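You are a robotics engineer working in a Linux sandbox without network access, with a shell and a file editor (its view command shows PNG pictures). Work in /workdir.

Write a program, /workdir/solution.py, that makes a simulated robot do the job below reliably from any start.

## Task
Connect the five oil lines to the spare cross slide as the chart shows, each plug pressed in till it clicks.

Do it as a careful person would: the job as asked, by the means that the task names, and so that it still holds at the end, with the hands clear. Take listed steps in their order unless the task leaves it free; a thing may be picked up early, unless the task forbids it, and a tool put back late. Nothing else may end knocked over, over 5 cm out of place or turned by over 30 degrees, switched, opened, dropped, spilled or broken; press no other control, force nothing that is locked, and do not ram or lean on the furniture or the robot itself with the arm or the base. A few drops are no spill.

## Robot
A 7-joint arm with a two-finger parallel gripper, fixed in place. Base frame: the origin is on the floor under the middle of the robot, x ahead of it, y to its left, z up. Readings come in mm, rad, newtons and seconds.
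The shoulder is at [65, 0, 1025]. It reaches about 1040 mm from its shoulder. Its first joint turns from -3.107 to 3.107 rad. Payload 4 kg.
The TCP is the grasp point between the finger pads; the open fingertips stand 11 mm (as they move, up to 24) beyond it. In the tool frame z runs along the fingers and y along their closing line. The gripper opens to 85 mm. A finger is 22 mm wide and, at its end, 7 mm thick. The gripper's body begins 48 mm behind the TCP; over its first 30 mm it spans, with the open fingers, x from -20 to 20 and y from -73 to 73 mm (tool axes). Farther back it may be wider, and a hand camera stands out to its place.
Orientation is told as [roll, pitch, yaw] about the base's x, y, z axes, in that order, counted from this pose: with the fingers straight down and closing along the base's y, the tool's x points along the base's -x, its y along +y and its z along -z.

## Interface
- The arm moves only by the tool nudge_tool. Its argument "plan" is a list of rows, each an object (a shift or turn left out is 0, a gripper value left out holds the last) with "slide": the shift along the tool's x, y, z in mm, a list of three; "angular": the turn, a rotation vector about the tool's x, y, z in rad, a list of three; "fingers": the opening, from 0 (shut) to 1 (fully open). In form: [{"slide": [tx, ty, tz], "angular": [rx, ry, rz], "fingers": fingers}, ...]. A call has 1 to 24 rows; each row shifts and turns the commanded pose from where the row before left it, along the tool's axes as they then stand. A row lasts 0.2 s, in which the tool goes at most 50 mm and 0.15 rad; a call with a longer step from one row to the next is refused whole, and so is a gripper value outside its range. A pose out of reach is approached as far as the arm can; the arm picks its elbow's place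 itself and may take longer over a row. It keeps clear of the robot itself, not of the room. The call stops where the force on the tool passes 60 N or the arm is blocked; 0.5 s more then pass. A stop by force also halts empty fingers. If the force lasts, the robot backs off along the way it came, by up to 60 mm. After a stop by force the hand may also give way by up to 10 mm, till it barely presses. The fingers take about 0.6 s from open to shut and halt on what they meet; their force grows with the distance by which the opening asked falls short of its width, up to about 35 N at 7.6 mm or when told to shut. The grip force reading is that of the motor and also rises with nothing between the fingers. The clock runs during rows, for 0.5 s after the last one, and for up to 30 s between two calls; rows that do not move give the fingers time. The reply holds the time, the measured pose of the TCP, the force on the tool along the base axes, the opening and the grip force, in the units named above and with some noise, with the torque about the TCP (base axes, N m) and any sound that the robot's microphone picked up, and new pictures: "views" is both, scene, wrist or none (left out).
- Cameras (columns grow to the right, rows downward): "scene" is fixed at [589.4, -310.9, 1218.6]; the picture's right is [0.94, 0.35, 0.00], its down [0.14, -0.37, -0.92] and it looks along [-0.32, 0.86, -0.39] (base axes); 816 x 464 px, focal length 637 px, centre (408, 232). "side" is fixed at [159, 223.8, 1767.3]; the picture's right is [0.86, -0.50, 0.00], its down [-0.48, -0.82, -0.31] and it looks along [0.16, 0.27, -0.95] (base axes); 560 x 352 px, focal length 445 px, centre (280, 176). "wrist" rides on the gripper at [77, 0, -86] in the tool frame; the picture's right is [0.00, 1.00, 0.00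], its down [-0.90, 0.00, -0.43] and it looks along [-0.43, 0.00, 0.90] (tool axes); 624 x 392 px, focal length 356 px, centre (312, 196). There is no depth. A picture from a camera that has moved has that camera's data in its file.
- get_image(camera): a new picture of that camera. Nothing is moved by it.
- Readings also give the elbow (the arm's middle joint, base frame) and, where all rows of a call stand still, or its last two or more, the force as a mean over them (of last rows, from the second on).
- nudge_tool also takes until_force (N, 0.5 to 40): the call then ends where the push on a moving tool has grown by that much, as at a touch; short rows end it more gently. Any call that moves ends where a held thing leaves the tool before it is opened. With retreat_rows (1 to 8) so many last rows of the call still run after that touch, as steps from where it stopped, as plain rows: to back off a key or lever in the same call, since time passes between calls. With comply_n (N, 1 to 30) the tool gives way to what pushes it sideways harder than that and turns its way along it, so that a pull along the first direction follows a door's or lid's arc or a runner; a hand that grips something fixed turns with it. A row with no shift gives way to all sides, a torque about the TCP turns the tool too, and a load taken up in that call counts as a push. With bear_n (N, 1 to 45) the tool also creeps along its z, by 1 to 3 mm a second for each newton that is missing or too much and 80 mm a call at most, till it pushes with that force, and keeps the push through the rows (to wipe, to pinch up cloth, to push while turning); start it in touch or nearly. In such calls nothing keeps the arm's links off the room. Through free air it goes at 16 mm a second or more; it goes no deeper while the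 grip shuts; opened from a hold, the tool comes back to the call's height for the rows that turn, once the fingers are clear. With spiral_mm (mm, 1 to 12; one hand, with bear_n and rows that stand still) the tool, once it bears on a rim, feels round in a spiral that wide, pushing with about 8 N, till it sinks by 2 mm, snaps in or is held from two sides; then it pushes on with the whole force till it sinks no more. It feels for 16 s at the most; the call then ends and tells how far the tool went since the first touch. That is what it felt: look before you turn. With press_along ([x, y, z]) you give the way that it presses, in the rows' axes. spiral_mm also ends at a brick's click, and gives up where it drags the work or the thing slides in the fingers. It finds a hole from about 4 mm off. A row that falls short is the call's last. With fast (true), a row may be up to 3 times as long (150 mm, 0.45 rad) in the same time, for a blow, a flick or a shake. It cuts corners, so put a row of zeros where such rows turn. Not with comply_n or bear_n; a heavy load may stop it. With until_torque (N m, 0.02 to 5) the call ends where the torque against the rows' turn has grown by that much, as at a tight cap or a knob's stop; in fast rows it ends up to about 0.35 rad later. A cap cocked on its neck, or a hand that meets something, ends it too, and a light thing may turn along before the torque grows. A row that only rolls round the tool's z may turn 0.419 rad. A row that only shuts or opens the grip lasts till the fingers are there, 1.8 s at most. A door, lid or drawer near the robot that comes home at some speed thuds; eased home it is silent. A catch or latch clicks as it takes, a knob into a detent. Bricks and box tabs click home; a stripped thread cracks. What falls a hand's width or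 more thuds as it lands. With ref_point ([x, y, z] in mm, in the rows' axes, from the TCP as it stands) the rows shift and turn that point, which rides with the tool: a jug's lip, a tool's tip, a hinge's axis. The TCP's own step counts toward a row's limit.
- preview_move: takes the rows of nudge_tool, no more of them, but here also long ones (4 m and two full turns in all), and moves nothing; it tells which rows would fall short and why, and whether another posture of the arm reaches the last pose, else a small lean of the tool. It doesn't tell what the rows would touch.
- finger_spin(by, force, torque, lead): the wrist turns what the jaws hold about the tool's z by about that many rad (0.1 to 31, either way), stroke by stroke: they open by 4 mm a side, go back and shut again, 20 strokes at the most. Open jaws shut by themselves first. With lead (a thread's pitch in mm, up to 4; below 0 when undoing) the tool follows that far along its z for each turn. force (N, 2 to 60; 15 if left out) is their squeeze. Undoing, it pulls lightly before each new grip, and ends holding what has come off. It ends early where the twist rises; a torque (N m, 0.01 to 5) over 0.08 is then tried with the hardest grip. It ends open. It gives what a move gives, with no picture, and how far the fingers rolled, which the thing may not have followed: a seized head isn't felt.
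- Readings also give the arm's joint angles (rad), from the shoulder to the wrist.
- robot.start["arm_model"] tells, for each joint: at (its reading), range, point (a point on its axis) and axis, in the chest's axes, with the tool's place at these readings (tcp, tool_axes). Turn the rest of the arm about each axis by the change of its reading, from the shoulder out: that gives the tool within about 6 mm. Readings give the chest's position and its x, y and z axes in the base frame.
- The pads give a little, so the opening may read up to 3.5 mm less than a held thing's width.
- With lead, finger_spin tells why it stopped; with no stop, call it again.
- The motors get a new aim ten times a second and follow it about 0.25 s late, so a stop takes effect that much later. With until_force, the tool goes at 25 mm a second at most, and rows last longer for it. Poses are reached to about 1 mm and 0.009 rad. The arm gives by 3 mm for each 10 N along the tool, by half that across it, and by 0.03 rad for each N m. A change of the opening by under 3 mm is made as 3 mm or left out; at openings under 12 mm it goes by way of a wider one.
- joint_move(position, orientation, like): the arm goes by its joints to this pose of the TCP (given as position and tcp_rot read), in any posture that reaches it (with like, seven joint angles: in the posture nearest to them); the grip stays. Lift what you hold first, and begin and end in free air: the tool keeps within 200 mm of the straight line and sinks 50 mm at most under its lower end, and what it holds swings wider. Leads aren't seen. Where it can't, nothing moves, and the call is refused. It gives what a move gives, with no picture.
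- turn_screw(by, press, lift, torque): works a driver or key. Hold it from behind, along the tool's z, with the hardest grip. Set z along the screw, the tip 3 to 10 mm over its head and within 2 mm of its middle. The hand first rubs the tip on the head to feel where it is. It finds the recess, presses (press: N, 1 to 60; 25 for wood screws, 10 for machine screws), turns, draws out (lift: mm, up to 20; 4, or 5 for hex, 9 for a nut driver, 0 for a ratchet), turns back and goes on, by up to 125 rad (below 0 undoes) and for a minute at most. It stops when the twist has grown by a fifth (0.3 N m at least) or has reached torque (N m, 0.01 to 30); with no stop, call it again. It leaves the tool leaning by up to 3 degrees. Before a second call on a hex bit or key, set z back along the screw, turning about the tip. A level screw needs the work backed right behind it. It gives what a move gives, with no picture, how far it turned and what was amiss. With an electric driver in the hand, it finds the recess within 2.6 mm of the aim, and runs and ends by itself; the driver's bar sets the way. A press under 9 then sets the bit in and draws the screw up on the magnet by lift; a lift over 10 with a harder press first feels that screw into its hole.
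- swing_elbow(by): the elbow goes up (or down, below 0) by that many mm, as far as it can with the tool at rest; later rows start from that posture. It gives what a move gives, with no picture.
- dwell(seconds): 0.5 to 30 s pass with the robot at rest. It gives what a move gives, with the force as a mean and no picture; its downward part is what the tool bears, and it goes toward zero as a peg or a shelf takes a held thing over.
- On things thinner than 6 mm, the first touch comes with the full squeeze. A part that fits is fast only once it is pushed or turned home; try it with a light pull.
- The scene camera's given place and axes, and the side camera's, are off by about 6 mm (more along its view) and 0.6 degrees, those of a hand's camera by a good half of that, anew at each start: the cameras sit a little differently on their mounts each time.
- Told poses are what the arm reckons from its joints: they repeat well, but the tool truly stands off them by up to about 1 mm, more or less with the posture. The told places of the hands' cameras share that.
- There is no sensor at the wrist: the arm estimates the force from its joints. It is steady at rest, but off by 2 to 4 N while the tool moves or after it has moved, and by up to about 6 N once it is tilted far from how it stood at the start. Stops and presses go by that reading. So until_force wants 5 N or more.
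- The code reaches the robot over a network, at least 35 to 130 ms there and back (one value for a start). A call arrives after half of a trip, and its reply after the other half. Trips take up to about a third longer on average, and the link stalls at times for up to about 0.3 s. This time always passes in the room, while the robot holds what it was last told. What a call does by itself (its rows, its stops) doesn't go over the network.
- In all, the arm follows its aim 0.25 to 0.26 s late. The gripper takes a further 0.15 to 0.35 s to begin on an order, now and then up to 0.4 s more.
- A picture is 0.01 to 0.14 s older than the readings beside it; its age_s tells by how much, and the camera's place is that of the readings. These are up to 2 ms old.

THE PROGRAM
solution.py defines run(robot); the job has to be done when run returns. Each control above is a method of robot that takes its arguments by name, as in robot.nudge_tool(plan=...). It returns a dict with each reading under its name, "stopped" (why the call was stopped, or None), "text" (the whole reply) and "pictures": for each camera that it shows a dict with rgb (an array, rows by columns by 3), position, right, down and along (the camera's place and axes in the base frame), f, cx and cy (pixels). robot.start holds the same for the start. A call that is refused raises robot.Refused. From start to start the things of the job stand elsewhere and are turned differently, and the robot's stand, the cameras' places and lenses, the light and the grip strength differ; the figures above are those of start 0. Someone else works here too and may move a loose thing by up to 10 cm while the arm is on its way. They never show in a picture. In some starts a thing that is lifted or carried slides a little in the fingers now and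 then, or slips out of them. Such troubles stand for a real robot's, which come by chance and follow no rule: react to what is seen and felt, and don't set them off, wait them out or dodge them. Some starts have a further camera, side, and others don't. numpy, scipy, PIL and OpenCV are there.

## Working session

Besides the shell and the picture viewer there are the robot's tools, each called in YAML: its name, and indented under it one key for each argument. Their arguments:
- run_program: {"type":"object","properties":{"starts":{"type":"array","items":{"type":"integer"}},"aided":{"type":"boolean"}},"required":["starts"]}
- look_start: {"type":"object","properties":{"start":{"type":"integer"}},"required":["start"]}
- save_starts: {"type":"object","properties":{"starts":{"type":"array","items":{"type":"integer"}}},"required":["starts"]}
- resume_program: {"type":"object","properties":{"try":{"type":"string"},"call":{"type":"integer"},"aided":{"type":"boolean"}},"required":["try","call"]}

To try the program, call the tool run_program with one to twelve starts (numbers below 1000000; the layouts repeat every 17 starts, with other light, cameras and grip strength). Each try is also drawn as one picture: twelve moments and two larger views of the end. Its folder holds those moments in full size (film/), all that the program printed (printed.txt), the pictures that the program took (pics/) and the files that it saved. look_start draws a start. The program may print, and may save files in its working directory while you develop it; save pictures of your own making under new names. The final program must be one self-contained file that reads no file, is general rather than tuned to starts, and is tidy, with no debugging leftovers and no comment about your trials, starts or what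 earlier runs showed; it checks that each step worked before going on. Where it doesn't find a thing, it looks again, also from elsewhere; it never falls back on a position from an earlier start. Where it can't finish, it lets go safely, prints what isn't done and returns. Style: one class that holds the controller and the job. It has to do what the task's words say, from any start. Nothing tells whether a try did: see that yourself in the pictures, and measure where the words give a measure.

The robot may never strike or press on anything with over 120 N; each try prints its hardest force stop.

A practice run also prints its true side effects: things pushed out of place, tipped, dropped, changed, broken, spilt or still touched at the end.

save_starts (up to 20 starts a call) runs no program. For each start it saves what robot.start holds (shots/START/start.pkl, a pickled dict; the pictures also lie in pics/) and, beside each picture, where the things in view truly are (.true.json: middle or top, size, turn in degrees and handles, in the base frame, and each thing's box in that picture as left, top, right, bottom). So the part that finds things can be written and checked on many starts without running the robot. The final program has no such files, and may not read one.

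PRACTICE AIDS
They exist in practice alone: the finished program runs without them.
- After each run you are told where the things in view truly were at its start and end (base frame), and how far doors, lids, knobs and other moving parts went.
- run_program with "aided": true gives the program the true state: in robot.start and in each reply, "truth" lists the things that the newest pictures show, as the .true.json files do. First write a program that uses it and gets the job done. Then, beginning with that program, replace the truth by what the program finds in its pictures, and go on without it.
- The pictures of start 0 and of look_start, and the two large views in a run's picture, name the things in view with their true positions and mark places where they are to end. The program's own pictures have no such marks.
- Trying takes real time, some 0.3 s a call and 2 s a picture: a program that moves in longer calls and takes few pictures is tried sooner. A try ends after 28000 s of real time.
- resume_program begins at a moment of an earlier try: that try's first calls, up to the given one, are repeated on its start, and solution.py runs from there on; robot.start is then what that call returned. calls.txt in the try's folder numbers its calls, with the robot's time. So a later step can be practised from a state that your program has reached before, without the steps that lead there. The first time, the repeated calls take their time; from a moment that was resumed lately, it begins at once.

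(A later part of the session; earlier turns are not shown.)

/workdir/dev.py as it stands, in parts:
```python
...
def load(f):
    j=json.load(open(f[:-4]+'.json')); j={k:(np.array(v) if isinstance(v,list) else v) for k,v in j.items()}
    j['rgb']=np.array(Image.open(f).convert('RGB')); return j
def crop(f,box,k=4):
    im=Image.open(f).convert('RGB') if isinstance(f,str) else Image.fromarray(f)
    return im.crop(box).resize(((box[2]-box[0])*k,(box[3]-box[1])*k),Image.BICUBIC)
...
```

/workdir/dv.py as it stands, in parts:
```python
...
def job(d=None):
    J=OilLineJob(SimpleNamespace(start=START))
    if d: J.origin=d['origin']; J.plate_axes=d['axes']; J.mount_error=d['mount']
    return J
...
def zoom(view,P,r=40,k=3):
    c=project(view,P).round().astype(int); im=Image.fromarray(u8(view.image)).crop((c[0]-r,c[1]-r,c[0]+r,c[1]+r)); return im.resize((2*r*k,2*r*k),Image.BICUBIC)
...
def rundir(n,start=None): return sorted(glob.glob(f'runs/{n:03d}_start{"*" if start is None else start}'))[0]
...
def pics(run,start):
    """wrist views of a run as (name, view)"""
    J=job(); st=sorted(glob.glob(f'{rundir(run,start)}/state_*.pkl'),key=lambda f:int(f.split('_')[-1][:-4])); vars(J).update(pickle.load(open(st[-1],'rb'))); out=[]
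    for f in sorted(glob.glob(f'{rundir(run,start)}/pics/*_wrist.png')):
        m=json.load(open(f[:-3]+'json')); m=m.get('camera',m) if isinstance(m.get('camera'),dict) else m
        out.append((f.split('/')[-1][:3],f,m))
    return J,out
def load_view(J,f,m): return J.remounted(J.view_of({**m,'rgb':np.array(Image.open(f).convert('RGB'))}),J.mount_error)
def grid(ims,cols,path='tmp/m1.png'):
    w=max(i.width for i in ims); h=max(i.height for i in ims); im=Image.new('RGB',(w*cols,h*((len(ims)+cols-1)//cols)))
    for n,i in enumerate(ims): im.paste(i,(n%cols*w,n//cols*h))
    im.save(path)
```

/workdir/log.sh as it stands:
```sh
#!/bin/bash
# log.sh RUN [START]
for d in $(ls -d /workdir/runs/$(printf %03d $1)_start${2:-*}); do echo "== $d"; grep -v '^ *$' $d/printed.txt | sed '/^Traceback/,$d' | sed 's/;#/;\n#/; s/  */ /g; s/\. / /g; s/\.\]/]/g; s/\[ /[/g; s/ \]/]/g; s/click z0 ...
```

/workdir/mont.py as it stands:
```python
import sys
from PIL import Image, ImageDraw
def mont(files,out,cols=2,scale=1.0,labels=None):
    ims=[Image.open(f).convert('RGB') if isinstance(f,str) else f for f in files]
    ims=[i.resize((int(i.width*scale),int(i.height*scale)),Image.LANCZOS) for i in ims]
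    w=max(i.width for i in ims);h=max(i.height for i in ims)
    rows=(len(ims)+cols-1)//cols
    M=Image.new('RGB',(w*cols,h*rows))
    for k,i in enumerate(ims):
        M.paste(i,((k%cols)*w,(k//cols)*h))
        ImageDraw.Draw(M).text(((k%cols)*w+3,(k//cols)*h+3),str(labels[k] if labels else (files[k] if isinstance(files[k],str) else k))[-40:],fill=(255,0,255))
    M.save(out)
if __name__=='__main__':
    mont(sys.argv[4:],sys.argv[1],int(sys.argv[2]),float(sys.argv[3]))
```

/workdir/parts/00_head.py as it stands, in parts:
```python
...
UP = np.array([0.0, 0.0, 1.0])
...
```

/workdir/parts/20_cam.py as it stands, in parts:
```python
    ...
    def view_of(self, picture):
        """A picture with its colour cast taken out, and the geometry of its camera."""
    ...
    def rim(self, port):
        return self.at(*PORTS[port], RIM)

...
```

run_program:
  starts: [52,56,61,66]
  aided: true

```text
start 52: the program ran to its end; ended at 1283 s after 1015 calls; force stops 0; side effects: none; picture: runs/028_start52/film.png
truly, at the start (base frame, mm): red oil line middle [638.0, 181.0, 751.0]; red plug middle [721.0, 229.0, 748.0], turned -71.0 degrees; red plug middle [734.0, 191.0, 748.0], turned -71.0 degrees; blue oil line middle [250.0, 468.0, 743.0]; blue plug middle [308.0, 545.0, 748.0], turned -49.0 degrees; blue plug middle [335.0, 515.0, 748.0], turned -49.0 degrees; yellow oil line middle [567.0, 63.0, 743.0]; yellow plug middle [584.0, 158.0, 748.0], turned -22.0 degrees; yellow plug middle [621.0, 143.0, 748.0], turned -22.0 degrees; green oil line middle [239.0, 665.0, 743.0]; green plug middle [330.0, 700.0, 748.0], turned -81.0 degrees; green plug middle [336.0, 661.0, 748.0], turned -81.0 degrees; white oil line middle [103.0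, 507.0, 743.0]; white plug middle [185.0, 558.0, 748.0], turned -70.0 degrees; white plug middle [199.0, 520.0, 748.0], turned -70.0 degrees
truly, at the end (base frame, mm): red oil line middle [499.0, 401.0, 793.0]; red plug middle [449.0, 491.0, 749.0], turned 121.0 degrees; red plug middle [454.0, 414.0, 801.0], turned 149.0 degrees; blue oil line middle [364.0, 360.0, 883.0]; blue plug middle [388.0, 410.0, 801.0], turned 153.0 degrees; blue plug middle [373.0, 311.0, 801.0], turned -106.0 degrees; yellow oil line middle [451.0, 266.0, 887.0]; yellow plug middle [399.0, 286.0, 801.0], turned -30.0 degrees; yellow plug middle [522.0, 275.0, 801.0], turned 18.0 degrees; green oil line middle [485.0, 274.0, 823.0]; green plug middle [527.0, 341.0, 801.0], turned 70.0 degrees; green plug middle [424.0, 260.0, 801.0], turned -180.0 degrees; white oil line middle [489.0, 281.0, 832.0]; white plug middle [455.0, 342.0, 801.0], turned 90.0 degrees; white plug middle [450.0, 235.0, 801.0], turned -147.0 degrees; oil line chart middle [706.0, 520.0, 873.0], turned -55.0 degrees

start 56: the program ran to its end; ended at 901 s after 705 calls; force stops 0; side effects: none; picture: runs/028_start56/film.png
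truly, at the start (base frame, mm): red oil line middle [553.0, 200.0, 743.0]; red plug middle [638.0, 246.0, 748.0], turned -73.0 degrees; red plug middle [649.0, 208.0, 748.0], turned -73.0 degrees; blue oil line middle [110.0, 395.0, 743.0]; blue plug middle [164.0, 475.0, 748.0], turned -45.0 degrees; blue plug middle [192.0, 447.0, 748.0], turned -45.0 degrees; yellow oil line middle [403.0, 193.0, 743.0]; yellow plug middle [476.0, 260.0, 748.0], turned -70.0 degrees; yellow plug middle [490.0, 222.0, 748.0], turned -70.0 degrees; green oil line middle [181.0, 621.0, 743.0]; green plug middle [230.0, 705.0, 748.0], turned -42.0 degrees; green plug middle [260.0, 678.0, 748.0], turned -42.0 degrees; white oil line middle [113.0, 593.0, 745.0]; white plug middle [200.0, 632.0, 748.0], turned -80.0 degrees; white plug middle [211.0, 593.0, 748.0], turned -78.0 degrees
truly, at the end (base frame, mm): red oil line middle [309.0, 375.0, 825.0]; red plug middle [242.0, 372.0, 801.0], turned 134.0 degrees; red plug middle [348.0, 450.0, 801.0], turned -75.0 degrees; blue oil line middle [307.0, 391.0, 870.0]; blue plug middle [282.0, 445.0, 801.0], turned 134.0 degrees; blue plug middle [267.0, 347.0, 801.0], turned 60.0 degrees; yellow oil line middle [330.0, 296.0, 817.0]; yellow plug middle [293.0, 321.0, 801.0], turned -59.0 degrees; yellow plug middle [416.0, 310.0, 801.0], turned -149.0 degrees; green oil line middle [373.0, 351.0, 872.0]; green plug middle [318.0, 296.0, 801.0], turned 88.0 degrees; green plug middle [421.0, 376.0, 801.0], turned 60.0 degrees; white oil line middle [355.0, 326.0, 824.0]; white plug middle [343.0, 270.0, 801.0], turned 165.0 degrees; white plug middle [349.0, 377.0, 801.0], turned -90.0 degrees; oil line chart middle [588.0, 565.0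, 873.0], turned -48.0 degrees

start 61: the program ran to its end; ended at 1424 s after 1058 calls; force stops 0; side effects: none; picture: runs/028_start61/film.png
truly, at the start (base frame, mm): red oil line middle [711.0, 193.0, 743.0]; red plug middle [793.0, 244.0, 748.0], turned -70.0 degrees; red plug middle [807.0, 207.0, 748.0], turned -70.0 degrees; blue oil line middle [367.0, 516.0, 743.0]; blue plug middle [417.0, 599.0, 748.0], turned -42.0 degrees; blue plug middle [446.0, 572.0, 748.0], turned -42.0 degrees; yellow oil line middle [538.0, 179.0, 743.0]; yellow plug middle [599.0, 254.0, 748.0], turned -51.0 degrees; yellow plug middle [624.0, 223.0, 748.0], turned -51.0 degrees; green oil line middle [186.0, 561.0, 743.0]; green plug middle [180.0, 658.0, 748.0], turned -8.0 degrees; green plug middle [219.0, 653.0, 748.0], turned -8.0 degrees; white oil line middle [270.0, 631.0, 743.0]; white plug middle [351.0, 688.0, 748.0], turned -80.0 degrees; white plug middle [359.0, 649.0, 748.0], turned -79.0 degrees
truly, at the end (base frame, mm): red oil line middle [587.0, 503.0, 781.0]; red plug middle [525.0, 485.0, 801.0], turned 134.0 degrees; red plug middle [577.0, 626.0, 748.0], turned 18.0 degrees; blue oil line middle [468.0, 427.0, 881.0]; blue plug middle [459.0, 480.0, 801.0], turned 151.0 degrees; blue plug middle [444.0, 382.0, 801.0], turned 63.0 degrees; yellow oil line middle [507.0, 384.0, 839.0]; yellow plug middle [469.0, 357.0, 801.0], turned 45.0 degrees; yellow plug middle [593.0, 346.0, 801.0], turned 73.0 degrees; green oil line middle [542.0, 334.0, 821.0]; green plug middle [598.0, 412.0, 801.0], turned 102.0 degrees; green plug middle [495.0, 331.0, 801.0], turned -59.0 degrees; white oil line middle [568.0, 361.0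, 833.0]; white plug middle [526.0, 413.0, 801.0], turned -45.0 degrees; white plug middle [520.0, 306.0, 801.0], turned -180.0 degrees; oil line chart middle [747.0, 575.0, 873.0], turned -65.0 degrees

start 66: the program ran to its end; ended at 1262 s after 864 calls; force stops 0; side effects: none; picture: runs/028_start66/film.png
truly, at the start (base frame, mm): red oil line middle [629.0, 158.0, 743.0]; red plug middle [714.0, 202.0, 748.0], turned -75.0 degrees; red plug middle [725.0, 163.0, 748.0], turned -75.0 degrees; blue oil line middle [264.0, 557.0, 746.0]; blue plug middle [354.0, 586.0, 748.0], turned -84.0 degrees; blue plug middle [362.0, 551.0, 748.0], turned -84.0 degrees; yellow oil line middle [461.0, 130.0, 743.0]; yellow plug middle [519.0, 207.0, 748.0], turned -48.0 degrees; yellow plug middle [545.0, 177.0, 748.0], turned -48.0 degrees; green oil line middle [169.0, 671.0, 743.0]; green plug middle [213.0, 757.0, 748.0], turned -39.0 degrees; green plug middle [245.0, 732.0, 748.0], turned -39.0 degrees; white oil line middle [281.0, 586.0, 743.0]; white plug middle [302.0, 680.0, 748.0], turned -25.0 degrees; white plug middle [339.0, 664.0, 748.0], turned -24.0 degrees
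truly, at the end (base frame, mm): red oil line middle [370.0, 435.0, 815.0]; red plug middle [312.0, 372.0, 801.0], turned -147.0 degrees; red plug middle [419.0, 450.0, 801.0], turned 139.0 degrees; blue oil line middle [340.0, 378.0, 816.0]; blue plug middle [338.0, 346.0, 801.0], turned 179.0 degrees; blue plug middle [353.0, 445.0, 801.0], turned -149.0 degrees; yellow oil line middle [396.0, 334.0, 808.0]; yellow plug middle [487.0, 311.0, 801.0], turned 58.0 degrees; yellow plug middle [364.0, 321.0, 801.0], turned -17.0 degrees; green oil line middle [473.0, 303.0, 855.0]; green plug middle [389.0, 296.0, 801.0], turned -165.0 degrees; green plug middle [492.0, 376.0, 801.0], turned 59.0 degrees; white oil line middle [425.0, 302.0, 842.0]; white plug middle [414.0, 270.0, 801.0], turned -146.0 degrees; white plug middle [420.0, 378.0, 801.0], turned -46.0 degrees; oil line chart middle [642.0, 523.0, 873.0], turned -49.0 degrees
```

```bash
cd /workdir && W=230 ./log.sh 28 52 | grep -v '^ swing' ; W=230 ./log.sh 28 56 | grep -v '^ swing'
```

```text
== /workdir/runs/028_start52
# 18 t=33 yellow->E
 24 saw [221 39 8] h110 d0 s0.72 [258 55 8] h113 d0 s0.72 true [221 42 8] [258 57 8]
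 32 pick ok #0 cost 7.6 risk 5.2 tilt 45/1 head 150 trail 0 spin 36 top 316 open 18.9
 T [284 46 300] [-0.3 0.8 -0.6] [312 35 36]
 T [281 15 226] [-0.2 0.7 -0.7] [298 -51 23]
 T [240 0 173] [-0.2 0.6 -0.8] [280 -52 18]
 T [0 0 88] [-0 -0 -1] [82 -47 11]
 rim 6.8 taps 0.2 0.1 -0.1 7.2 at [-1.4 -2.2] press 3.9 [0 1 14] click z0; eased 0.0 z0; left z0
# 95 t=121 yellow->3
 101 saw [163 35 9] h21 d20 s0.80 true [165 36 11] [94 80 61]
 109 pick ok #0 cost 1.6 risk 0.5 tilt 65/1 head -45 trail 40 spin -66 top 130 open 18.3
 rim -0.0 taps 0.1 -0.1 0.1 0.0 0.0 0.0 0.1 0.0 -0.2 7.1 at [3.9 -0.1] press 7.7 [1 -2 27] z3; eased -1.5 z2; press 4.3 [-0 -3 21] click z0; eased 0.2 z0; left z0
# 229 t=266 green->D
 243 saw [-343 242 8] h54 d0 s0.82 [-311 218 8] h54 d0 s0.80 true [-342 244 8] [-310 220 8]
 251 pick ok #0 cost 4.4 risk 0.5 tilt 35/1 head 165 trail 0 spin 111 top 376 open 18.3
 T [289 41 342] [-0.2 0.7 -0.7] [321 9 77]
 T [280 0 189] [-0.2 0.6 -0.8] [334 -6 17]
 T [120 -0 124] [-0.1 0.3 -0.9] [313 3 10]
 T [0 0 88] [0 -0 -1] [254 1 10]
 rim 0.8 taps 0.2 0.2 4.7 at [2.2 0.5] press 2.9 [-3 -0 22] click z0; eased -0.1 z0; left z0
# 317 t=374 green->4
 334 saw [304 130 10] h14 d12 s0.78 true [52 131 61] [306 131 10]
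 342 pick ok #0 cost 1.4 risk 0.5 tilt 35/1 head -15 trail 83 spin -29 top 140 open 18.3
 rim 0.5 taps 7.3 at [1.2 -0.4] press 4.1 [-1 -2 19] click z0; eased 0.0 z0; left z0
# 378 t=476 white->5
 390 saw [-344 38 8] h65 d0 s0.90 [-308 21 8] h65 d0 s0.89 true [-344 41 8] [-307 24 8]
 ! REFUSED 391 joint_move it found no way there; nothing moved
 ! REFUSED 392 joint_move it found no way there; nothing moved
 399 pick ok #0 cost 4.9 risk 0.5 tilt 45/1 head -60 trail 15 spin -125 top 373 open 18.3
 T [339 -19 332] [0.6 -0.3 -0.7] [306 47 63]
 T [280 0 189] [0.6 -0.3 -0.8] [285 58 12]
 T [120 -0 124] [0.3 -0.1 -0.9] [247 61 11]
 T [0 0 88] [0 -0 -1] [247 61 11]
 rim 1.4 taps 7.2 at [1.9 0.6] press 4.2 [-1 -2 11] click z0; eased -0.1 z0; left z0
# 440 t=566 white->C
 456 saw [282 111 8] h17 d12 s0.87 true [284 112 10] [71 0 61]
 464 pick ok #0 cost 2.3 risk 0.7 tilt 55/1 head 165 trail -48 spin 148 top 244 open 18.9
 ! 465 nudge_tool stopped in row 6: the held thing left the tool; the commanded pose is [644.7, 174.6, 819.0] [0.4, 1.8, 1.1] 
# 465 t=613 white->C
 484 saw [288 115 8] h20 d8 s0.86 true [289 115 10] [71 0 61]
 492 pick ok #0 cost 3.7 risk 2.1 tilt 55/1 head 165 trail -48 spin 144 top 246 open 18.3
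 rim 0.5 taps 6.2 at [0.8 -0.5] press 3.6 [1 1 16] click z0; eased -0.1 z0; left z0
# 530 t=724 red->B
 547 saw [296 175 8] h71 d-0 s0.83 [273 188 8] h62 d-0 s0.82 true [274 190 8] [296 177 8]
 again [0 -0 0] 0.51
 missed [0.7 -0.9 3.9] 32.9
 555 pick FAILED #0 cost 7.2 risk 3.1 tilt 45/-1 head -120 trail 150 spin 169 top 357 open 32.9
# 555 t=776 red->B
 572 saw [296 175 8] h70 d-0 s0.78 [271 191 8] h65 d0 s0.76 true [272 193 8] [296 177 8]
 again [0.2 -0.4 0] 0.53
 580 pick ok #0 cost 8.1 risk 4.1 tilt 45/-1 head -120 trail 150 spin 170 top 356 open 18.9
 ! 581 nudge_tool stopped in row 6: the held thing left the tool; the commanded pose is [707.1, 196.4, 857.7] [-0.3, 2.4, 0.2] 
# 581 t=832 red->B
 597 saw [306 180 8] h66 d0 s0.80 [271 191 5] h61 d-9 s0.79 true [272 193 8] [307 182 8]
 again [0.1 -0 0] 0.53
 605 pick ok #0 cost 5.3 risk 0.9 tilt 45/-1 head -105 trail 150 spin 189 top 353 open 18.3
 T [321 15 319] [0.3 0.3 -0.9] [340 -7 89]
 T [280 -0 189] [0.3 0.2 -0.9] [244 -36 23]
 T [173 -0 146] [0.2 0.1 -1] [229 -30 13]
 T [0 0 88] [-0 0 -1] [77 -13 10]
 rim 0.9 taps 6.9 at [0.3 -0.3] press 3.7 [0 -1 11] click z0; eased 0.0 z0; left z0
# 649 t=930 blue->A
 664 saw [-208 113 8] h87 d0 s0.80 [-247 116 8] h86 d0 s0.79 true [-248 119 8] [-208 117 8]
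 672 pick ok #0 cost 4.3 risk 0.4 tilt 35/1 head -105 trail 165 spin -191 top 295 open 18.3
 T [330 4 283] [0.5 0.1 -0.9] [374 -8 57]
 T [280 0 189] [0.4 0.1 -0.9] [355 -2 23]
 T [173 -0 146] [0.3 0 -1] [335 -3 11]
 T [0 0 88] [-0 -0 -1] [225 -19 8]
 rim 1.1 taps 7.5 at [0.1 0.1] press 4.1 [-2 -1 20] click z0; eased 0.0 z0; left z0
# 719 t=1029 blue->2
 734 saw [-305 155 8] h145 d-8 s0.80 true [-96 80 61] [-307 157 8]
 742 pick ok #0 cost 4.8 risk 0.8 tilt 45/1 head 180 trail 126 spin 35 top 141 open 18.3
 rim 0.3 taps 0.3 0.0 0.4 0.0 0.0 0.0 0.2 0.3 0.2 0.2 0.5 0.0 5.2 at [3.9 0.2] press 2.7 [-2 2 16] click z0; eased 0.0 z0; left z0
# 864 t=1190 red->1
 879 saw [-107 180 8] h162 d0 s0.71 true [-110 181 9] [-52 130 61]
 NO PLAN
# 879 t=1212 red->1
 893 saw [-109 178 10] h163 d10 s0.75 true [-110 181 9] [-52 130 61]
 NO PLAN
# 893 t=1236 red->1
 907 saw [-108 179 11] h162 d4 s0.76 true [-110 181 9] [-52 130 61]
 NO PLAN
# 907 t=1259 red->1
 921 saw [-109 180 8] h167 d0 s0.74 true [-110 181 9] [-52 130 61]
 NO PLAN
ERR the red plug would not go into port 1 
SEATED 2345ABCDE 1283.3 160
== /workdir/runs/028_start56
# 18 t=30 yellow->E
 24 saw [207 67 8] h62 d0 s0.82 [171 84 8] h62 d-0 s0.82 true [172 86 7] [209 69 7]
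 32 pick ok #0 cost 4.4 risk 0.7 tilt 65/1 head -45 trail 30 spin -107 top 372 open 18.3
 T [334 -39 304] [0.6 -0.6 -0.5] [308 32 37]
 T [280 0 189] [0.5 -0.6 -0.6] [253 34 11]
 T [173 0 146] [0.4 -0.4 -0.8] [246 31 9]
 T [0 0 88] [0 0 -1] [100 78 7]
 rim -0.0 taps 6.4 at [0 1.2] press 4.1 [2 -1 12] click z0; eased 0.0 z0; left z0
# 72 t=102 yellow->3
 78 saw [141 198 8] h16 d0 s0.77 true [142 199 7] [94 80 60]
 86 pick ok #0 cost 3.5 risk 1.4 tilt 65/1 head -15 trail 40 spin -31 top 189 open 18.9
 rim -0.6 taps 6.9 at [-0.2 0] press 4.1 [0 -2 20] click z0; eased -0.1 z0; left z0
# 122 t=171 green->D
 139 saw [-314 224 8] h95 d0 s0.83 [-275 226 8] h91 d0 s0.81 true [-317 227 7] [-276 229 7]
 147 pick ok #0 cost 3.8 risk 0.4 tilt 35/1 head 165 trail 0 spin 74 top 393 open 18.3
 T [285 42 344] [-0.3 0.7 -0.7] [344 -22 85]
 T [280 -0 189] [-0.2 0.6 -0.8] [346 -49 21]
 T [120 -0 124] [-0.1 0.3 -0.9] [315 -44 10]
 T [0 0 88] [0 0 -1] [240 -36 12]
 rim -0.6 taps 7.7 at [-0.9 -1] press 3.6 [-1 -0 15] click z0; eased 0.0 z0; left z0
# 192 t=264 green->4
 209 saw [291 94 13] h10 d24 s0.79 true [292 94 12] [51 129 60]
 217 pick ok #0 cost 0.8 risk 0.1 tilt 45/1 head -15 trail 83 spin -25 top 141 open 17.7
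 rim -0.8 taps 5.0 at [-0.2 0.6] press 3.7 [-1 -1 23] click z0; eased 0.0 z0; left z0
# 253 t=352 white->5
 265 saw [-261 185 8] h31 d0 s0.90 [-239 135 8] h13 d0 s0.86 true [-260 186 7] [-238 135 7]
 273 pick ok #0 cost 5.2 risk 0.4 tilt 55/1 head -30 trail 30 spin -62 top 370 open 18.3
 T [346 -28 347] [0.8 -0.5 -0.4] [354 12 81]
 T [280 0 189] [0.7 -0.4 -0.6] [306 -3 13]
 T [120 0 124] [0.4 -0.2 -0.9] [232 -29 11]
 T [0 0 88] [0 -0 -1] [232 -29 11]
 rim -0.2 taps 6.1 at [-0.7 0.9] press 3.9 [-1 -1 17] click z0; eased -0.1 z0; left z0
# 314 t=433 white->C
 330 saw [285 91 12] h8 d7 s0.88 true [72 -0 60] [287 91 11]
 338 pick ok #0 cost 3.4 risk 0.3 tilt 45/1 head 165 trail -48 spin 157 top 245 open 16.1
 rim -1.2 taps 1.7 0.0 7.1 at [0.9 -0.6] press 4.1 [-2 -1 20] click z0; eased -0.1 z0; left z0
# 392 t=549 red->B
 406 saw [296 189 8] h64 d-0 s0.82 [330 171 8] h57 d-0 s0.78 true [297 191 7] [331 172 7]
 again [0.4 -0.2 0] 0.59
 414 pick ok #0 cost 5.5 risk 0.4 tilt 45/-1 head 30 trail 165 spin -27 top 386 open 18.3
 T [294 -51 341] [-0.1 -0.8 -0.5] [344 -20 74]
 T [280 0 189] [-0.1 -0.8 -0.6] [335 15 12]
 T [120 0 124] [-0 -0.4 -0.9] [282 28 10]
 T [0 0 88] [-0 0 -1] [184 47 9]
 rim -0.5 taps 7.8 at [-0.1 -0.7] press 3.6 [0 -0 23] click z0; eased -0.1 z0; left z0
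# 461 t=651 blue->A
 476 saw [-161 15 8] h89 d-0 s0.85 [-199 15 8] h91 d0 s0.83 true [-200 17 7] [-161 17 7]
 484 pick ok #0 cost 6.5 risk 0.5 tilt 65/1 head -120 trail 165 spin 149 top 365 open 18.3
 T [334 38 303] [0.6 0.6 -0.5] [272 21 32]
 T [298 13 227] [0.5 0.6 -0.6] [307 -70 17]
 T [227 0 167] [0.5 0.5 -0.8] [304 -75 11]
 T [0 0 88] [-0 0 -1] [121 -89 8]
 rim 0.1 taps 5.8 at [-0.9 -0.1] press 4.2 [-2 -0 13] click z0; eased -0.1 z0; left z0
# 524 t=735 blue->2
 539 saw [-184 197 8] h171 d0 s0.86 true [-96 80 60] [-188 197 7]
 547 pick ok #0 cost 4.3 risk 0.4 tilt 65/1 head -135 trail 126 spin 54 top 140 open 18.3
 rim 0.4 taps 6.6 at [-1.3 0.1] press 4.3 [-2 1 16] click z0; eased 0.0 z0; left z0
# 580 t=815 red->1
 ! 581 nudge_tool SHORT [155.2, 345.1, 1153.4] [1.7, -2.3, -0.1] [1.4 0.4 -0.9 1.8 1.1 2 0.7]
 595 saw [-230 128 8] h148 d-0 s0.79 true [-234 128 7] [-53 130 60]
 603 pick ok #0 cost 4.4 risk 0.4 tilt 65/1 head 180 trail 81 spin 32 top 138 open 18.3
 rim 0.7 taps 6.8 at [-0.7 -0.9] press 3.8 [-1 -0 19] click z0; eased 0.0 z0; left z0
SEATED 12345ABCDE 900.7 123
```

```bash
cd /workdir && W=230 ./log.sh 28 61 | grep -v '^ swing' ; W=230 ./log.sh 28 66 | grep -v '^ swing'
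```

```text
== /workdir/runs/028_start61
# 18 t=27 yellow->E
 24 saw [203 13 8] h83 d0 s0.80 [163 17 8] h80 d0 s0.79 true [164 19 7] [204 15 7]
 32 pick ok #0 cost 3.3 risk 0.4 tilt 65/-1 head 180 trail 0 spin 97 top 348 open 18.4
 T [261 23 295] [-0.6 0.4 -0.7] [318 -12 42]
 T [280 0 189] [-0.6 0.3 -0.8] [333 -13 19]
 T [173 0 146] [-0.4 0.2 -0.9] [302 -14 14]
 T [0 0 88] [-0 0 -1] [222 -14 12]
 rim 0.8 taps 5.1 at [0.2 -0.2] press 3.6 [-2 -1 15] click z0; eased 0.0 z0; left z0
# 77 t=113 yellow->3
 86 saw [317 66 12] h17 d28 s0.73 true [317 66 12] [95 80 60]
 94 pick ok #0 cost 0.9 risk 0.1 tilt 45/1 head -60 trail 40 spin -77 top 141 open 16.0
 rim -0.3 taps 6.4 at [-0.3 -0.4] press 4.2 [-1 -0 17] click z0; eased 0.0 z0; left z0
# 131 t=207 green->D
 152 saw [-385 31 8] h128 d0 s0.84 [-416 7 8] h129 d-0 s0.83 true [-417 8 7] [-386 32 7]
 160 pick ok #0 cost 6.8 risk 0.4 tilt 55/-1 head -150 trail 0 spin 81 top 367 open 18.4
 T [276 8 318] [-0.4 0.1 -0.9] [349 -2 66]
 T [280 0 189] [-0.3 0.1 -0.9] [356 -13 19]
 T [120 -0 124] [-0.2 0.1 -1] [347 -3 9]
 T [0 0 88] [-0 0 -1] [236 -51 8]
 rim -0.0 taps 7.7 at [-0 0.5] press 3.5 [-2 -1 24] click z0; eased 0.0 z0; left z0
# 211 t=327 green->4
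 228 saw [286 79 8] h-4 d0 s0.81 true [52 130 60] [288 79 7]
 236 pick ok #0 cost 2.7 risk 2.0 tilt 55/1 head -15 trail 83 spin -11 top 139 open 18.8
 rim -3.2 taps -0.4 0.9 -0.3 0.2 -5.9 -5.5 0.7 0.0 -0.4 -7.6 -4.3 10.6 at [-17.3 0.5] press 4.6 [-2 -2 26] z5; eased 0.0 z5; press -1.7 [0 -3 18] z7; eased -0.9 z6;
# 382 t=539 green->4
 394 saw [167 50 8] h-112 d0 s0.68 true [52 130 60] [167 47 8]
 402 pick ok #0 cost 11.8 risk 8.0 tilt 85/-1 head -45 trail 83 spin 67 top 245 open 16.0
 rim 0.5 taps 7.1 at [-0 0.6] press 4.0 [-1 -0 20] click z0; eased 0.0 z0; left z0
# 440 t=634 white->5
 452 saw [-319 148 8] h57 d-0 s0.91 [-287 126 8] h56 d0 s0.91 true [-318 150 7] [-285 129 7]
 460 pick ok #0 cost 4.1 risk 0.4 tilt 45/1 head -75 trail 15 spin -131 top 342 open 18.4
 T [329 -16 323] [0.5 -0.3 -0.8] [328 18 60]
 T [280 -0 189] [0.4 -0.2 -0.9] [257 52 11]
 T [120 -0 124] [0.2 -0.1 -1] [250 39 8]
 T [0 0 88] [0 0 -1] [251 40 8]
 rim 1.0 taps 6.0 at [-0.5 -0.7] press 4.0 [-1 -1 12] click z0; eased 0.0 z0; left z0
# 503 t=728 white->C
 517 saw [282 80 8] h-2 d-0 s0.93 true [285 81 7] [72 -0 60]
 525 pick ok #0 cost 3.7 risk 1.8 tilt 55/1 head 180 trail -48 spin 182 top 244 open 18.8
 rim -3.0 taps -0.2 0.0 -1.2 ! 571 nudge_tool stopped in row 2: the held thing left the tool; the commanded pose is [507.2, 416.8, 825.6] [-0.6, -0.1, -1.2] 
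 6.6 at [5.2 -10.7] press 6.1 [-3 -3 28] z-8; eased 0.2 z-8; press -1.2 [0 0 1] z-13; eased 0.7 z-13;
# 613 t=879 white->C
 628 saw [-13 103 47] h149 d-3 s0.91 true [-14 104 47] [72 -0 60]
 again [-0.6 0.4 1.1] 0.64
 636 pick ok #0 cost 9.4 risk 7.1 tilt 65/-1 head 180 trail -48 spin 31 top 131 open 18.4
 rim 8.4 taps 0.4 7.6 at [-2 -1] press 3.7 [-0 -1 23] click z0; eased -0.1 z0; left z0
# 684 t=983 red->B
 703 saw [298 140 8] h66 d0 s0.82 [343 130 8] h63 d0 s0.82 true [299 142 7] [345 131 7]
 711 pick ok #0 cost 4.9 risk 0.4 tilt 55/1 head -120 trail 150 spin 174 top 365 open 18.4
 T [326 26 326] [0.4 0.4 -0.8] [280 -60 72]
 T [280 0 189] [0.4 0.4 -0.8] [264 -79 17]
 T [120 0 124] [0.2 0.2 -1] [230 -80 10]
 T [0 0 88] [0 0 -1] [128 -87 8]
 rim 0.1 taps 7.3 at [0.2 -0.8] press 3.8 [-2 -2 14] click z0; eased 0.0 z0; left z0
# 757 t=1092 blue->A
 769 saw [-169 134 8] h92 d0 s0.79 [-208 132 8] h92 d0 s0.78 true [-208 134 7] [-169 136 7]
 ! REFUSED 770 joint_move it found no way there; nothing moved
 ! REFUSED 771 joint_move it found no way there; nothing moved
 again [-0.2 0.5 0] 0.57
 778 pick ok #0 cost 2.8 risk 0.4 tilt 45/-1 head -105 trail 165 spin -197 top 303 open 18.4
 T [283 -34 289] [-0.3 -0.6 -0.8] [305 -3 27]
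 T [280 0 189] [-0.3 -0.4 -0.8] [317 18 17]
 T [173 0 146] [-0.3 -0.2 -0.9] [290 3 10]
 T [0 0 88] [-0 -0 -1] [172 -11 7]
 rim 0.1 taps 5.1 at [0.1 0.2] press 7.9 [-2 -3 26] z4; eased 0.0 z4; press 4.7 [-4 -2 29] click z-1; eased 0.4 z-1; left z0
# 852 t=1215 blue->2
 864 saw [-256 134 8] h-176 d0 s0.87 true [-94 80 60] [-258 134 7]
 872 pick ok #0 cost 2.2 risk 0.6 tilt 45/1 head -120 trail 126 spin 56 top 138 open 18.0
 rim -0.0 taps 6.4 at [1.6 -0.5] press 4.4 [0 -2 10] click z0; eased -0.1 z0; ! 906 nudge_tool SHORT [364.9, 360.8, 879.7] [1.3, -0.1, 0.3] [2 0.7 1 2.3 -0.5 -0.1 2.6]
 left z0
# 907 t=1301 red->1
 ! 908 nudge_tool SHORT [365.3, 361.2, 880.8] [1.8, 0.1, 0.2] [2 0.7 1 2.3 -0.5 -0.1 2.6]
 922 saw [-112 265 8] h152 d0 s0.84 true [-51 130 60] [-114 266 7]
 NO PLAN
# 922 t=1325 red->1
 938 saw [-112 265 8] h152 d-0 s0.84 true [-51 130 60] [-114 266 7]
 NO PLAN
# 938 t=1364 red->1
 954 saw [-112 266 8] h153 d-0 s0.84 true [-51 130 60] [-114 266 7]
 NO PLAN
# 954 t=1394 red->1
 970 saw [-112 266 8] h153 d-0 s0.85 true [-51 130 60] [-114 266 7]
 NO PLAN
ERR the red plug would not go into port 1 
SEATED 2345ABCDE 1423.8 161
== /workdir/runs/028_start66
# 18 t=31 yellow->E
 24 saw [191 28 8] h85 d0 s0.85 [230 25 8] h84 d0 s0.83 true [190 31 9] [230 28 9]
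 32 pick ok #0 cost 3.3 risk 0.5 tilt 65/-1 head 165 trail 15 spin 80 top 353 open 18.3
 T [270 43 306] [-0.5 0.7 -0.5] [358 18 46]
 T [280 -0 189] [-0.4 0.7 -0.6] [296 -47 17]
 T [173 0 146] [-0.3 0.5 -0.8] [274 -49 13]
 T [0 0 88] [-0 0 -1] [231 -63 12]
 rim 1.3 taps 7.4 at [-0.4 0.2] press 4.4 [-1 -1 14] click z0; eased 0.0 z0; left z0
# 75 t=106 yellow->3
 84 saw [336 77 13] h15 d22 s0.79 true [94 80 62] [335 79 12]
 92 pick ok #0 cost 1.3 risk 0.1 tilt 45/1 head 150 trail 40 spin 135 top 138 open 18.3
 ! 93 nudge_tool stopped in row 8: the held thing left the tool; the commanded pose is [621.7, 168.7, 821.8] [2.2, -1.6, -2.2] 
# 93 t=155 yellow->3
 99 saw [284 63 10] h32 d10 s0.86 true [94 80 62] [284 64 10]
 107 pick ok #0 cost 1.5 risk 0.3 tilt 45/1 head 150 trail 40 spin 117 top 138 open 18.3
 rim -0.8 taps 6.8 at [0.6 -0.1] press 4.1 [-0 -1 14] click z0; eased 0.0 z0; left z0
# 141 t=224 green->D
 160 saw [-415 198 8] h97 d-0 s0.87 [-375 202 8] h96 d0 s0.86 true [-416 200 9] [-376 205 9]
 168 pick ok #0 cost 3.7 risk 0.4 tilt 35/1 head 165 trail 0 spin 68 top 390 open 18.3
 T [286 42 343] [-0.2 0.7 -0.7] [306 -8 85]
 T [280 0 189] [-0.2 0.6 -0.8] [308 -40 20]
 T [120 0 124] [-0.1 0.3 -0.9] [279 -49 14]
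 T [0 0 88] [-0 0 -1] [228 -57 12]
 rim 1.2 taps 8.2 at [-0.5 -0.2] press 4.1 [-1 -1 13] click z0; eased -0.1 z0; left z0
# 211 t=329 green->4
 228 saw [280 72 12] h-24 d22 s0.71 true [280 73 12] [51 130 62]
 236 pick ok #0 cost 0.8 risk 0.2 tilt 45/1 head -30 trail 83 spin -7 top 139 open 18.8
 rim 0.5 taps 0.5 0.3 4.8 at [2.4 -1.3] press 0.9 [1 -4 12] click z0; eased 0.0 z0; left z0
# 286 t=440 white->5
 298 saw [-298 207 8] h109 d-0 s0.92 [-261 222 8] h109 d-0 s0.88 true [-299 209 9] [-262 224 9]
 306 pick ok #0 cost 4.9 risk 0.5 tilt 55/1 head -45 trail 15 spin -154 top 368 open 18.3
 T [345 -24 342] [0.8 -0.4 -0.5] [279 29 73]
 T [280 -0 189] [0.7 -0.3 -0.6] [234 40 19]
 T [120 0 124] [0.4 -0.2 -0.9] [166 26 11]
 T [0 0 88] [-0 0 -1] [108 13 11]
 rim 1.3 taps 0.3 0.3 7.6 at [2.1 -0.5] press 3.7 [0 -0 14] click z0; eased 0.1 z0; left z0
# 364 t=540 white->C
 380 saw [171 39 11] h20 d6 s0.86 true [71 1 62] [172 41 11]
 388 pick ok #0 cost 6.1 risk 0.8 ASIDE tilt 85/1 head 15 trail 15 spin -5 top 188 open 17.7
# 393 t=606 white->C
 ! REFUSED 405 joint_move it found no way there; nothing moved
 414 saw [222 36 9] h17 d9 s0.87 true [71 0 62] [222 37 11]
 422 pick ok #0 cost 4.1 risk 0.4 tilt 65/-1 head 180 trail -48 spin 163 top 243 open 18.3
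 rim 0.1 taps -0.3 -0.1 7.0 at [1.5 0.6] press 3.7 [-0 -2 19] click z0; eased 0.0 z0; left z0
# 476 t=736 red->B
 495 saw [333 163 8] h62 d0 s0.80 [366 144 8] h56 d0 s0.78 true [331 166 9] [366 146 9]
 again [0.1 0 0] 0.58
 503 pick ok #0 cost 7.2 risk 0.5 tilt 45/-1 head -105 trail 165 spin -161 top 434 open 18.8
 ! 504 nudge_tool stopped in row 6: the held thing left the tool; the commanded pose is [702.3, 155.9, 838.5] [2.1, -2.1, -0.5] 
# 504 t=805 red->B
 523 saw [333 163 8] h61 d-0 s0.83 [364 146 8] h64 d0 s0.80 true [331 166 9] [363 149 9]
 again [-0 0.1 0] 0.59
 531 pick ok #0 cost 7.5 risk 1.4 tilt 45/-1 head -105 trail 165 spin 190 top 352 open 18.3
 T [327 14 321] [0.5 0.2 -0.9] [310 -10 77]
 T [280 0 189] [0.4 0.2 -0.9] [240 -25 22]
 T [120 0 124] [0.2 0.1 -1] [177 -14 12]
 T [0 0 88] [0 0 -1] [177 -17 12]
 rim 0.4 taps 7.1 at [-1.6 0.2] press 3.8 [-0 -3 15] click z0; eased -0.2 z0; left z0
# 576 t=919 blue->A
 ! 577 nudge_tool SHORT [342.7, 405.3, 885.1] [0.9, -0.1, -0.7] [2 0.7 1 2.3 -2.9 0.2 2.2]
 591 saw [-166 158 8] h56 d0 s0.84 [-197 177 8] h55 d-0 s0.71 true [-196 180 9] [-165 161 9]
 again [0.3 -0.3 0] 0.54
 599 pick ok #0 cost 5.1 risk 1.2 tilt 45/-1 head -45 trail 180 spin -101 top 289 open 18.3
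 T [297 -4 275] [-0.1 -0.1 -1] [375 -21 39]
 T [280 -0 189] [-0 -0.1 -1] [314 -17 20]
 T [173 -0 146] [-0 -0 -1] [297 -23 11]
 T [0 0 88] [-0 -0 -1] [215 -55 9]
 rim 2.6 taps 7.0 at [-0.4 -0.6] press 3.9 [-1 -1 9] click z0; eased 0.0 z0; left z0
# 641 t=1008 blue->2
 656 saw [-307 135 8] h157 d-0 s0.82 true [-310 135 9] [-96 80 62]
 664 pick ok #0 cost 4.1 risk 0.4 tilt 45/1 head -135 trail 126 spin 67 top 140 open 18.3
 rim 1.1 taps 6.1 at [-0.4 -0.1] press 4.2 [1 -0 10] click z0; eased -0.1 z0; left z0
# 696 t=1102 red->1
 711 saw [-169 192 8] h169 d0 s0.79 true [-172 192 9] [-53 130 62]
 719 pick ok #0 cost 5.2 risk 0.4 ASIDE tilt 85/1 head 165 trail 165 spin -5 top 138 open 18.3
# 724 t=1165 red->1
 739 saw [-194 169 8] h175 d0 s0.75 true [-198 170 9] [-53 130 62]
 747 pick ok #0 cost 4.8 risk 0.7 tilt 65/1 head -165 trail 81 spin 20 top 131 open 18.3
 rim 1.4 taps 9.5 at [-0.5 -0.4] press 2.4 [0 -0 18] click z0; eased 0.0 z0; left z0
SEATED 12345ABCDE 1262.1 148
```

```bash
cd /workdir
cat > t30.py <<'EOF'
from dv import *
def socks(run,start):
    for f in sorted(glob.glob(f'{rundir(run,start)}/sock_*.pkl'),key=lambda f:int(f.split('_')[-1][:-4])):
        d=pickle.load(open(f,'rb')); J=job(); vars(J).update(d['state']); d['n']=int(f.split('_')[-1][:-4])
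        d['views']=[SimpleNamespace(**{**v,'image':v['image'].astype(np.float32)/200}) for v in d['views']]; yield J,d
if __name__=='__main__':
    run,start=int(sys.argv[1]),int(sys.argv[2]); ims=[]; done=set()
    for J,d in socks(run,start):
        if d['port'] in sys.argv[3] and d['port'] not in done:
            done.add(d['port']); print(d['n'],d['port'])
            ims+=[zoom(v,J.rim(d['port']),100,2) for v in d['views']]
    grid(ims,3)
EOF
python3 t30.py 28 61 4CA
```

```text
220 4
509 C
763 A
```

View /workdir/tmp/m1.png

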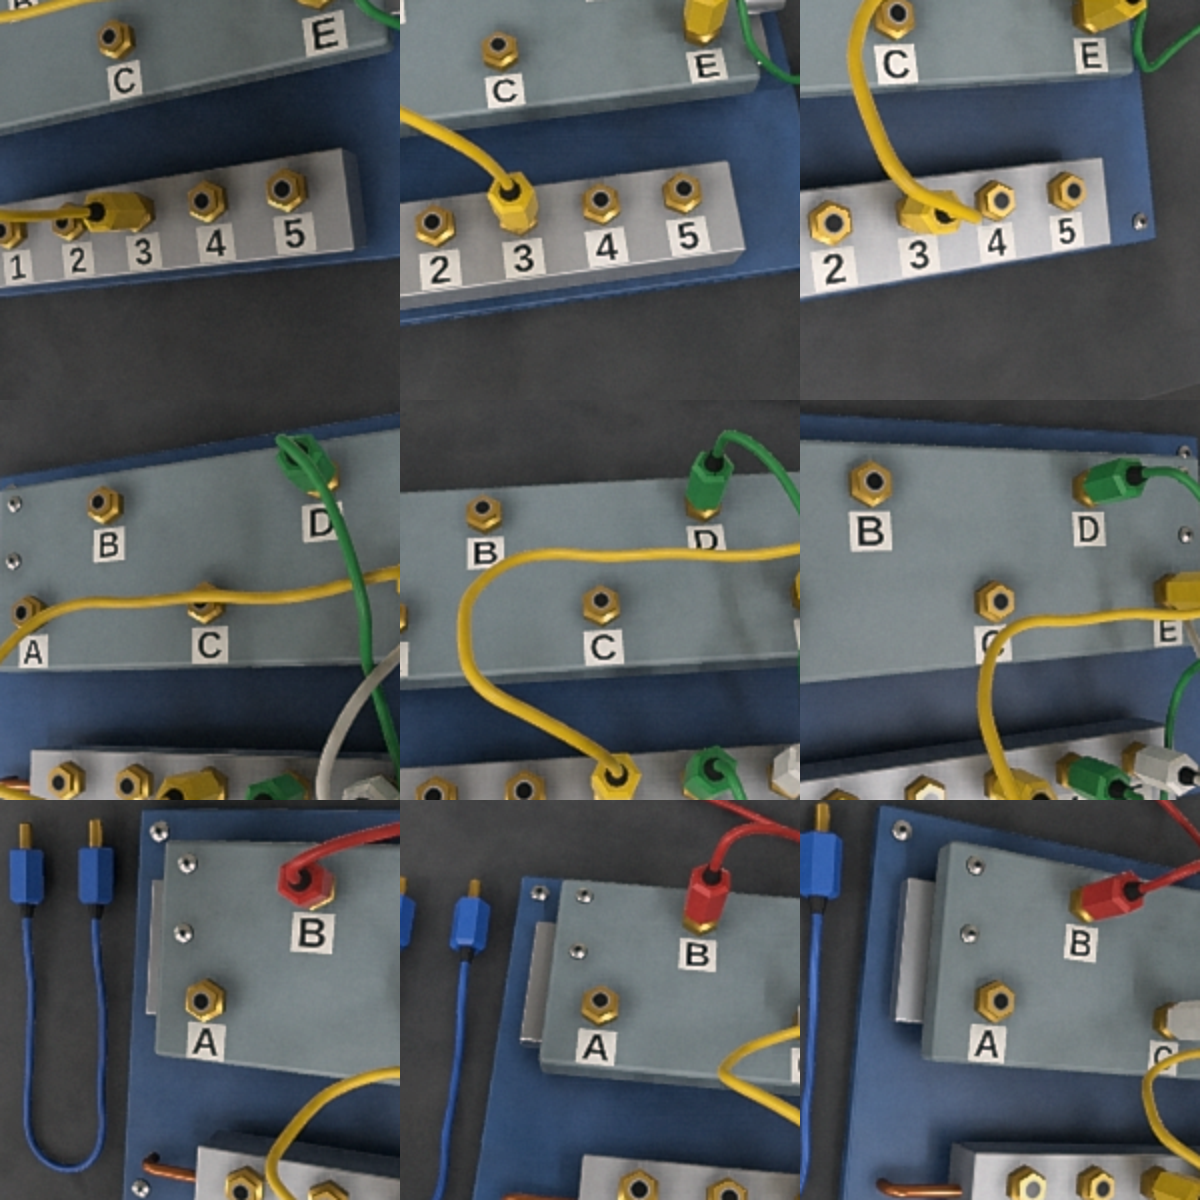

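```bash
cd /workdir && ls runs/028_start61/pics | grep -v json | tr '\n' ' ' | cut -c1-1500; echo; sed -n '250,275p' runs/028_start61/calls.txt | cut -c1-220; cat runs/028_start61/pics/$(ls runs/028_start61/pics | grep scene.json | sed -n 3p) | head -c 600
```

```text
000_scene.png 000_side.png 000_wrist.png 003_wrist.png 007_wrist.png 010_wrist.png 013_wrist.png 017_wrist.png 020_wrist.png 024_wrist.png 028_wrist.png 031_wrist.png 035_wrist.png 039_wrist.png 042_wrist.png 050_wrist.png 058_scene.png 060_scene.png 062_scene.png 064_scene.png 100_scene.png 1022_scene.png 1024_scene.png 1027_scene.png 102_scene.png 1032_wrist.png 1035_wrist.png 1038_wrist.png 1041_wrist.png 1044_wrist.png 1047_wrist.png 1051_wrist.png 1054_wrist.png 1057_wrist.png 105_scene.png 1061_wrist.png 1064_wrist.png 1067_wrist.png 1072_wrist.png 1075_wrist.png 1078_wrist.png 1082_wrist.png 1085_wrist.png 1088_wrist.png 1092_wrist.png 1095_wrist.png 1098_wrist.png 1102_wrist.png 1105_wrist.png 1108_wrist.png 111_wrist.png 114_wrist.png 118_wrist.png 125_wrist.png 165_scene.png 167_scene.png 170_scene.png 176_wrist.png 180_wrist.png 185_wrist.png 188_wrist.png 191_wrist.png 196_wrist.png 203_wrist.png 211_scene.png 213_scene.png 215_scene.png 217_scene.png 254_scene.png 256_scene.png 259_scene.png 264_wrist.png 267_wrist.png 271_wrist.png 275_wrist.png 279_wrist.png 282_wrist.png 289_wrist.png 414_scene.png 416_scene.png 436_scene.png 438_scene.png 446_wrist.png 449_wrist.png 452_wrist.png 455_wrist.png 458_wrist.png 462_wrist.png 468_wrist.png 506_scene.png 508_scene.png 511_scene.png 514_wrist.png 517_wrist.png 520_wrist.png 523_wrist.png 526_wrist.png 529_wrist.png 536_wrist.png 543_scene.png 545_scene.png 547_scene.png 549_scene.png 577_scene.png 579_scene.png 582_

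250 368.4 s nudge_tool
251 368.5 s get_image
252 372.8 s nudge_tool
253 387.4 s joint_move
254 389.6 s nudge_tool
255 389.8 s preview_move
256 391.6 s nudge_tool
257 391.7 s get_image
258 393.1 s nudge_tool
259 395.5 s nudge_tool
260 396.7 s nudge_tool
261 407.2 s nudge_tool
262 411.5 s nudge_tool
263 412.8 s swing_elbow
264 413.6 s nudge_tool
265 414.4 s nudge_tool
266 415.2 s nudge_tool
267 416.0 s nudge_tool
268 416.8 s nudge_tool
269 417.6 s nudge_tool
270 418.4 s nudge_tool
271 419.2 s nudge_tool
272 420.0 s nudge_tool
273 420.8 s nudge_tool
274 421.6 s nudge_tool
275 422.8 s nudge_tool
{"position": [-266.1, 1004.2, 1119.7], "right": [-0.665, -0.7468, 0.0], "down": [-0.2207, 0.1966, -0.9553], "along": [0.7134, -0.6353, -0.2956], "f": 614.0, "cx": 408.0, "cy": 232.0, "age_s": 0.038}
```

```bash
cd /workdir && cat > t31.py <<'EOF'
from dv import *
run,start=int(sys.argv[1]),int(sys.argv[2]); J,_=pics(run,start); ims=[]
for a in sys.argv[3:]:
    n,port=a.split(':'); f=glob.glob(f'{rundir(run,start)}/pics/{int(n):03d}_*.png')[0]; m=json.load(open(f[:-3]+'json')); v=load_view(J,f,m) if 'wrist' in f else J.view_of({**m,'rgb':np.array(Image.open(f).convert('RGB'))})
    if port=='-': ims.append(Image.open(f).convert('RGB').crop((112,0,512,392))); continue
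    T=J.rim(port)+20*UP; ims.append(zoom(v,T,int(70*v.f/np.linalg.norm(v.place-T)),1).resize((400,392),Image.BICUBIC))
grid(ims,3)
EOF
ls runs/028_start61/pics | grep -v json | sort -n | tr '\n' ' ' | sed 's/.png//g; s/_wrist/w/g; s/_scene/s/g' | cut -c1-700; python3 t31.py 28 61 289:- 414:4 436:4 452:4 606:- 672:C 2>&1 | tail -1
```

```text
000s 000_side 000w 003w 007w 010w 013w 017w 020w 024w 028w 031w 035w 039w 042w 050w 058s 060s 062s 064s 100s 102s 105s 111w 114w 118w 125w 165s 167s 170s 176w 180w 185w 188w 191w 196w 203w 211s 213s 215s 217s 254s 256s 259s 264w 267w 271w 275w 279w 282w 289w 414s 416s 436s 438s 446w 449w 452w 455w 458w 462w 468w 506s 508s 511s 514w 517w 520w 523w 526w 529w 536w 543s 545s 547s 549s 577s 579s 582s 585w 588w 591w 595w 598w 601w 608w 677s 679s 694s 696s 706w 709w 712w 715w 718w 721w 728w 775s 777s 780s 785w 789w 792w 796w 799w 802w 808w 816s 818s 820s 822s 853s 855s 858s 861w 864w 867w 870w 873w 876w 886w 894s 896s 898s 900s 935s 937s 959s 961s 964s 967w 970w 973w 976w 979w 982w 988w 1022s 1024s
IndexError: list index out of range
```

```bash
cd /workdir && python3 t31.py 28 61 289:- 414:4 436:4 608:- 677:C 694:C
```

```text
(no output)
```

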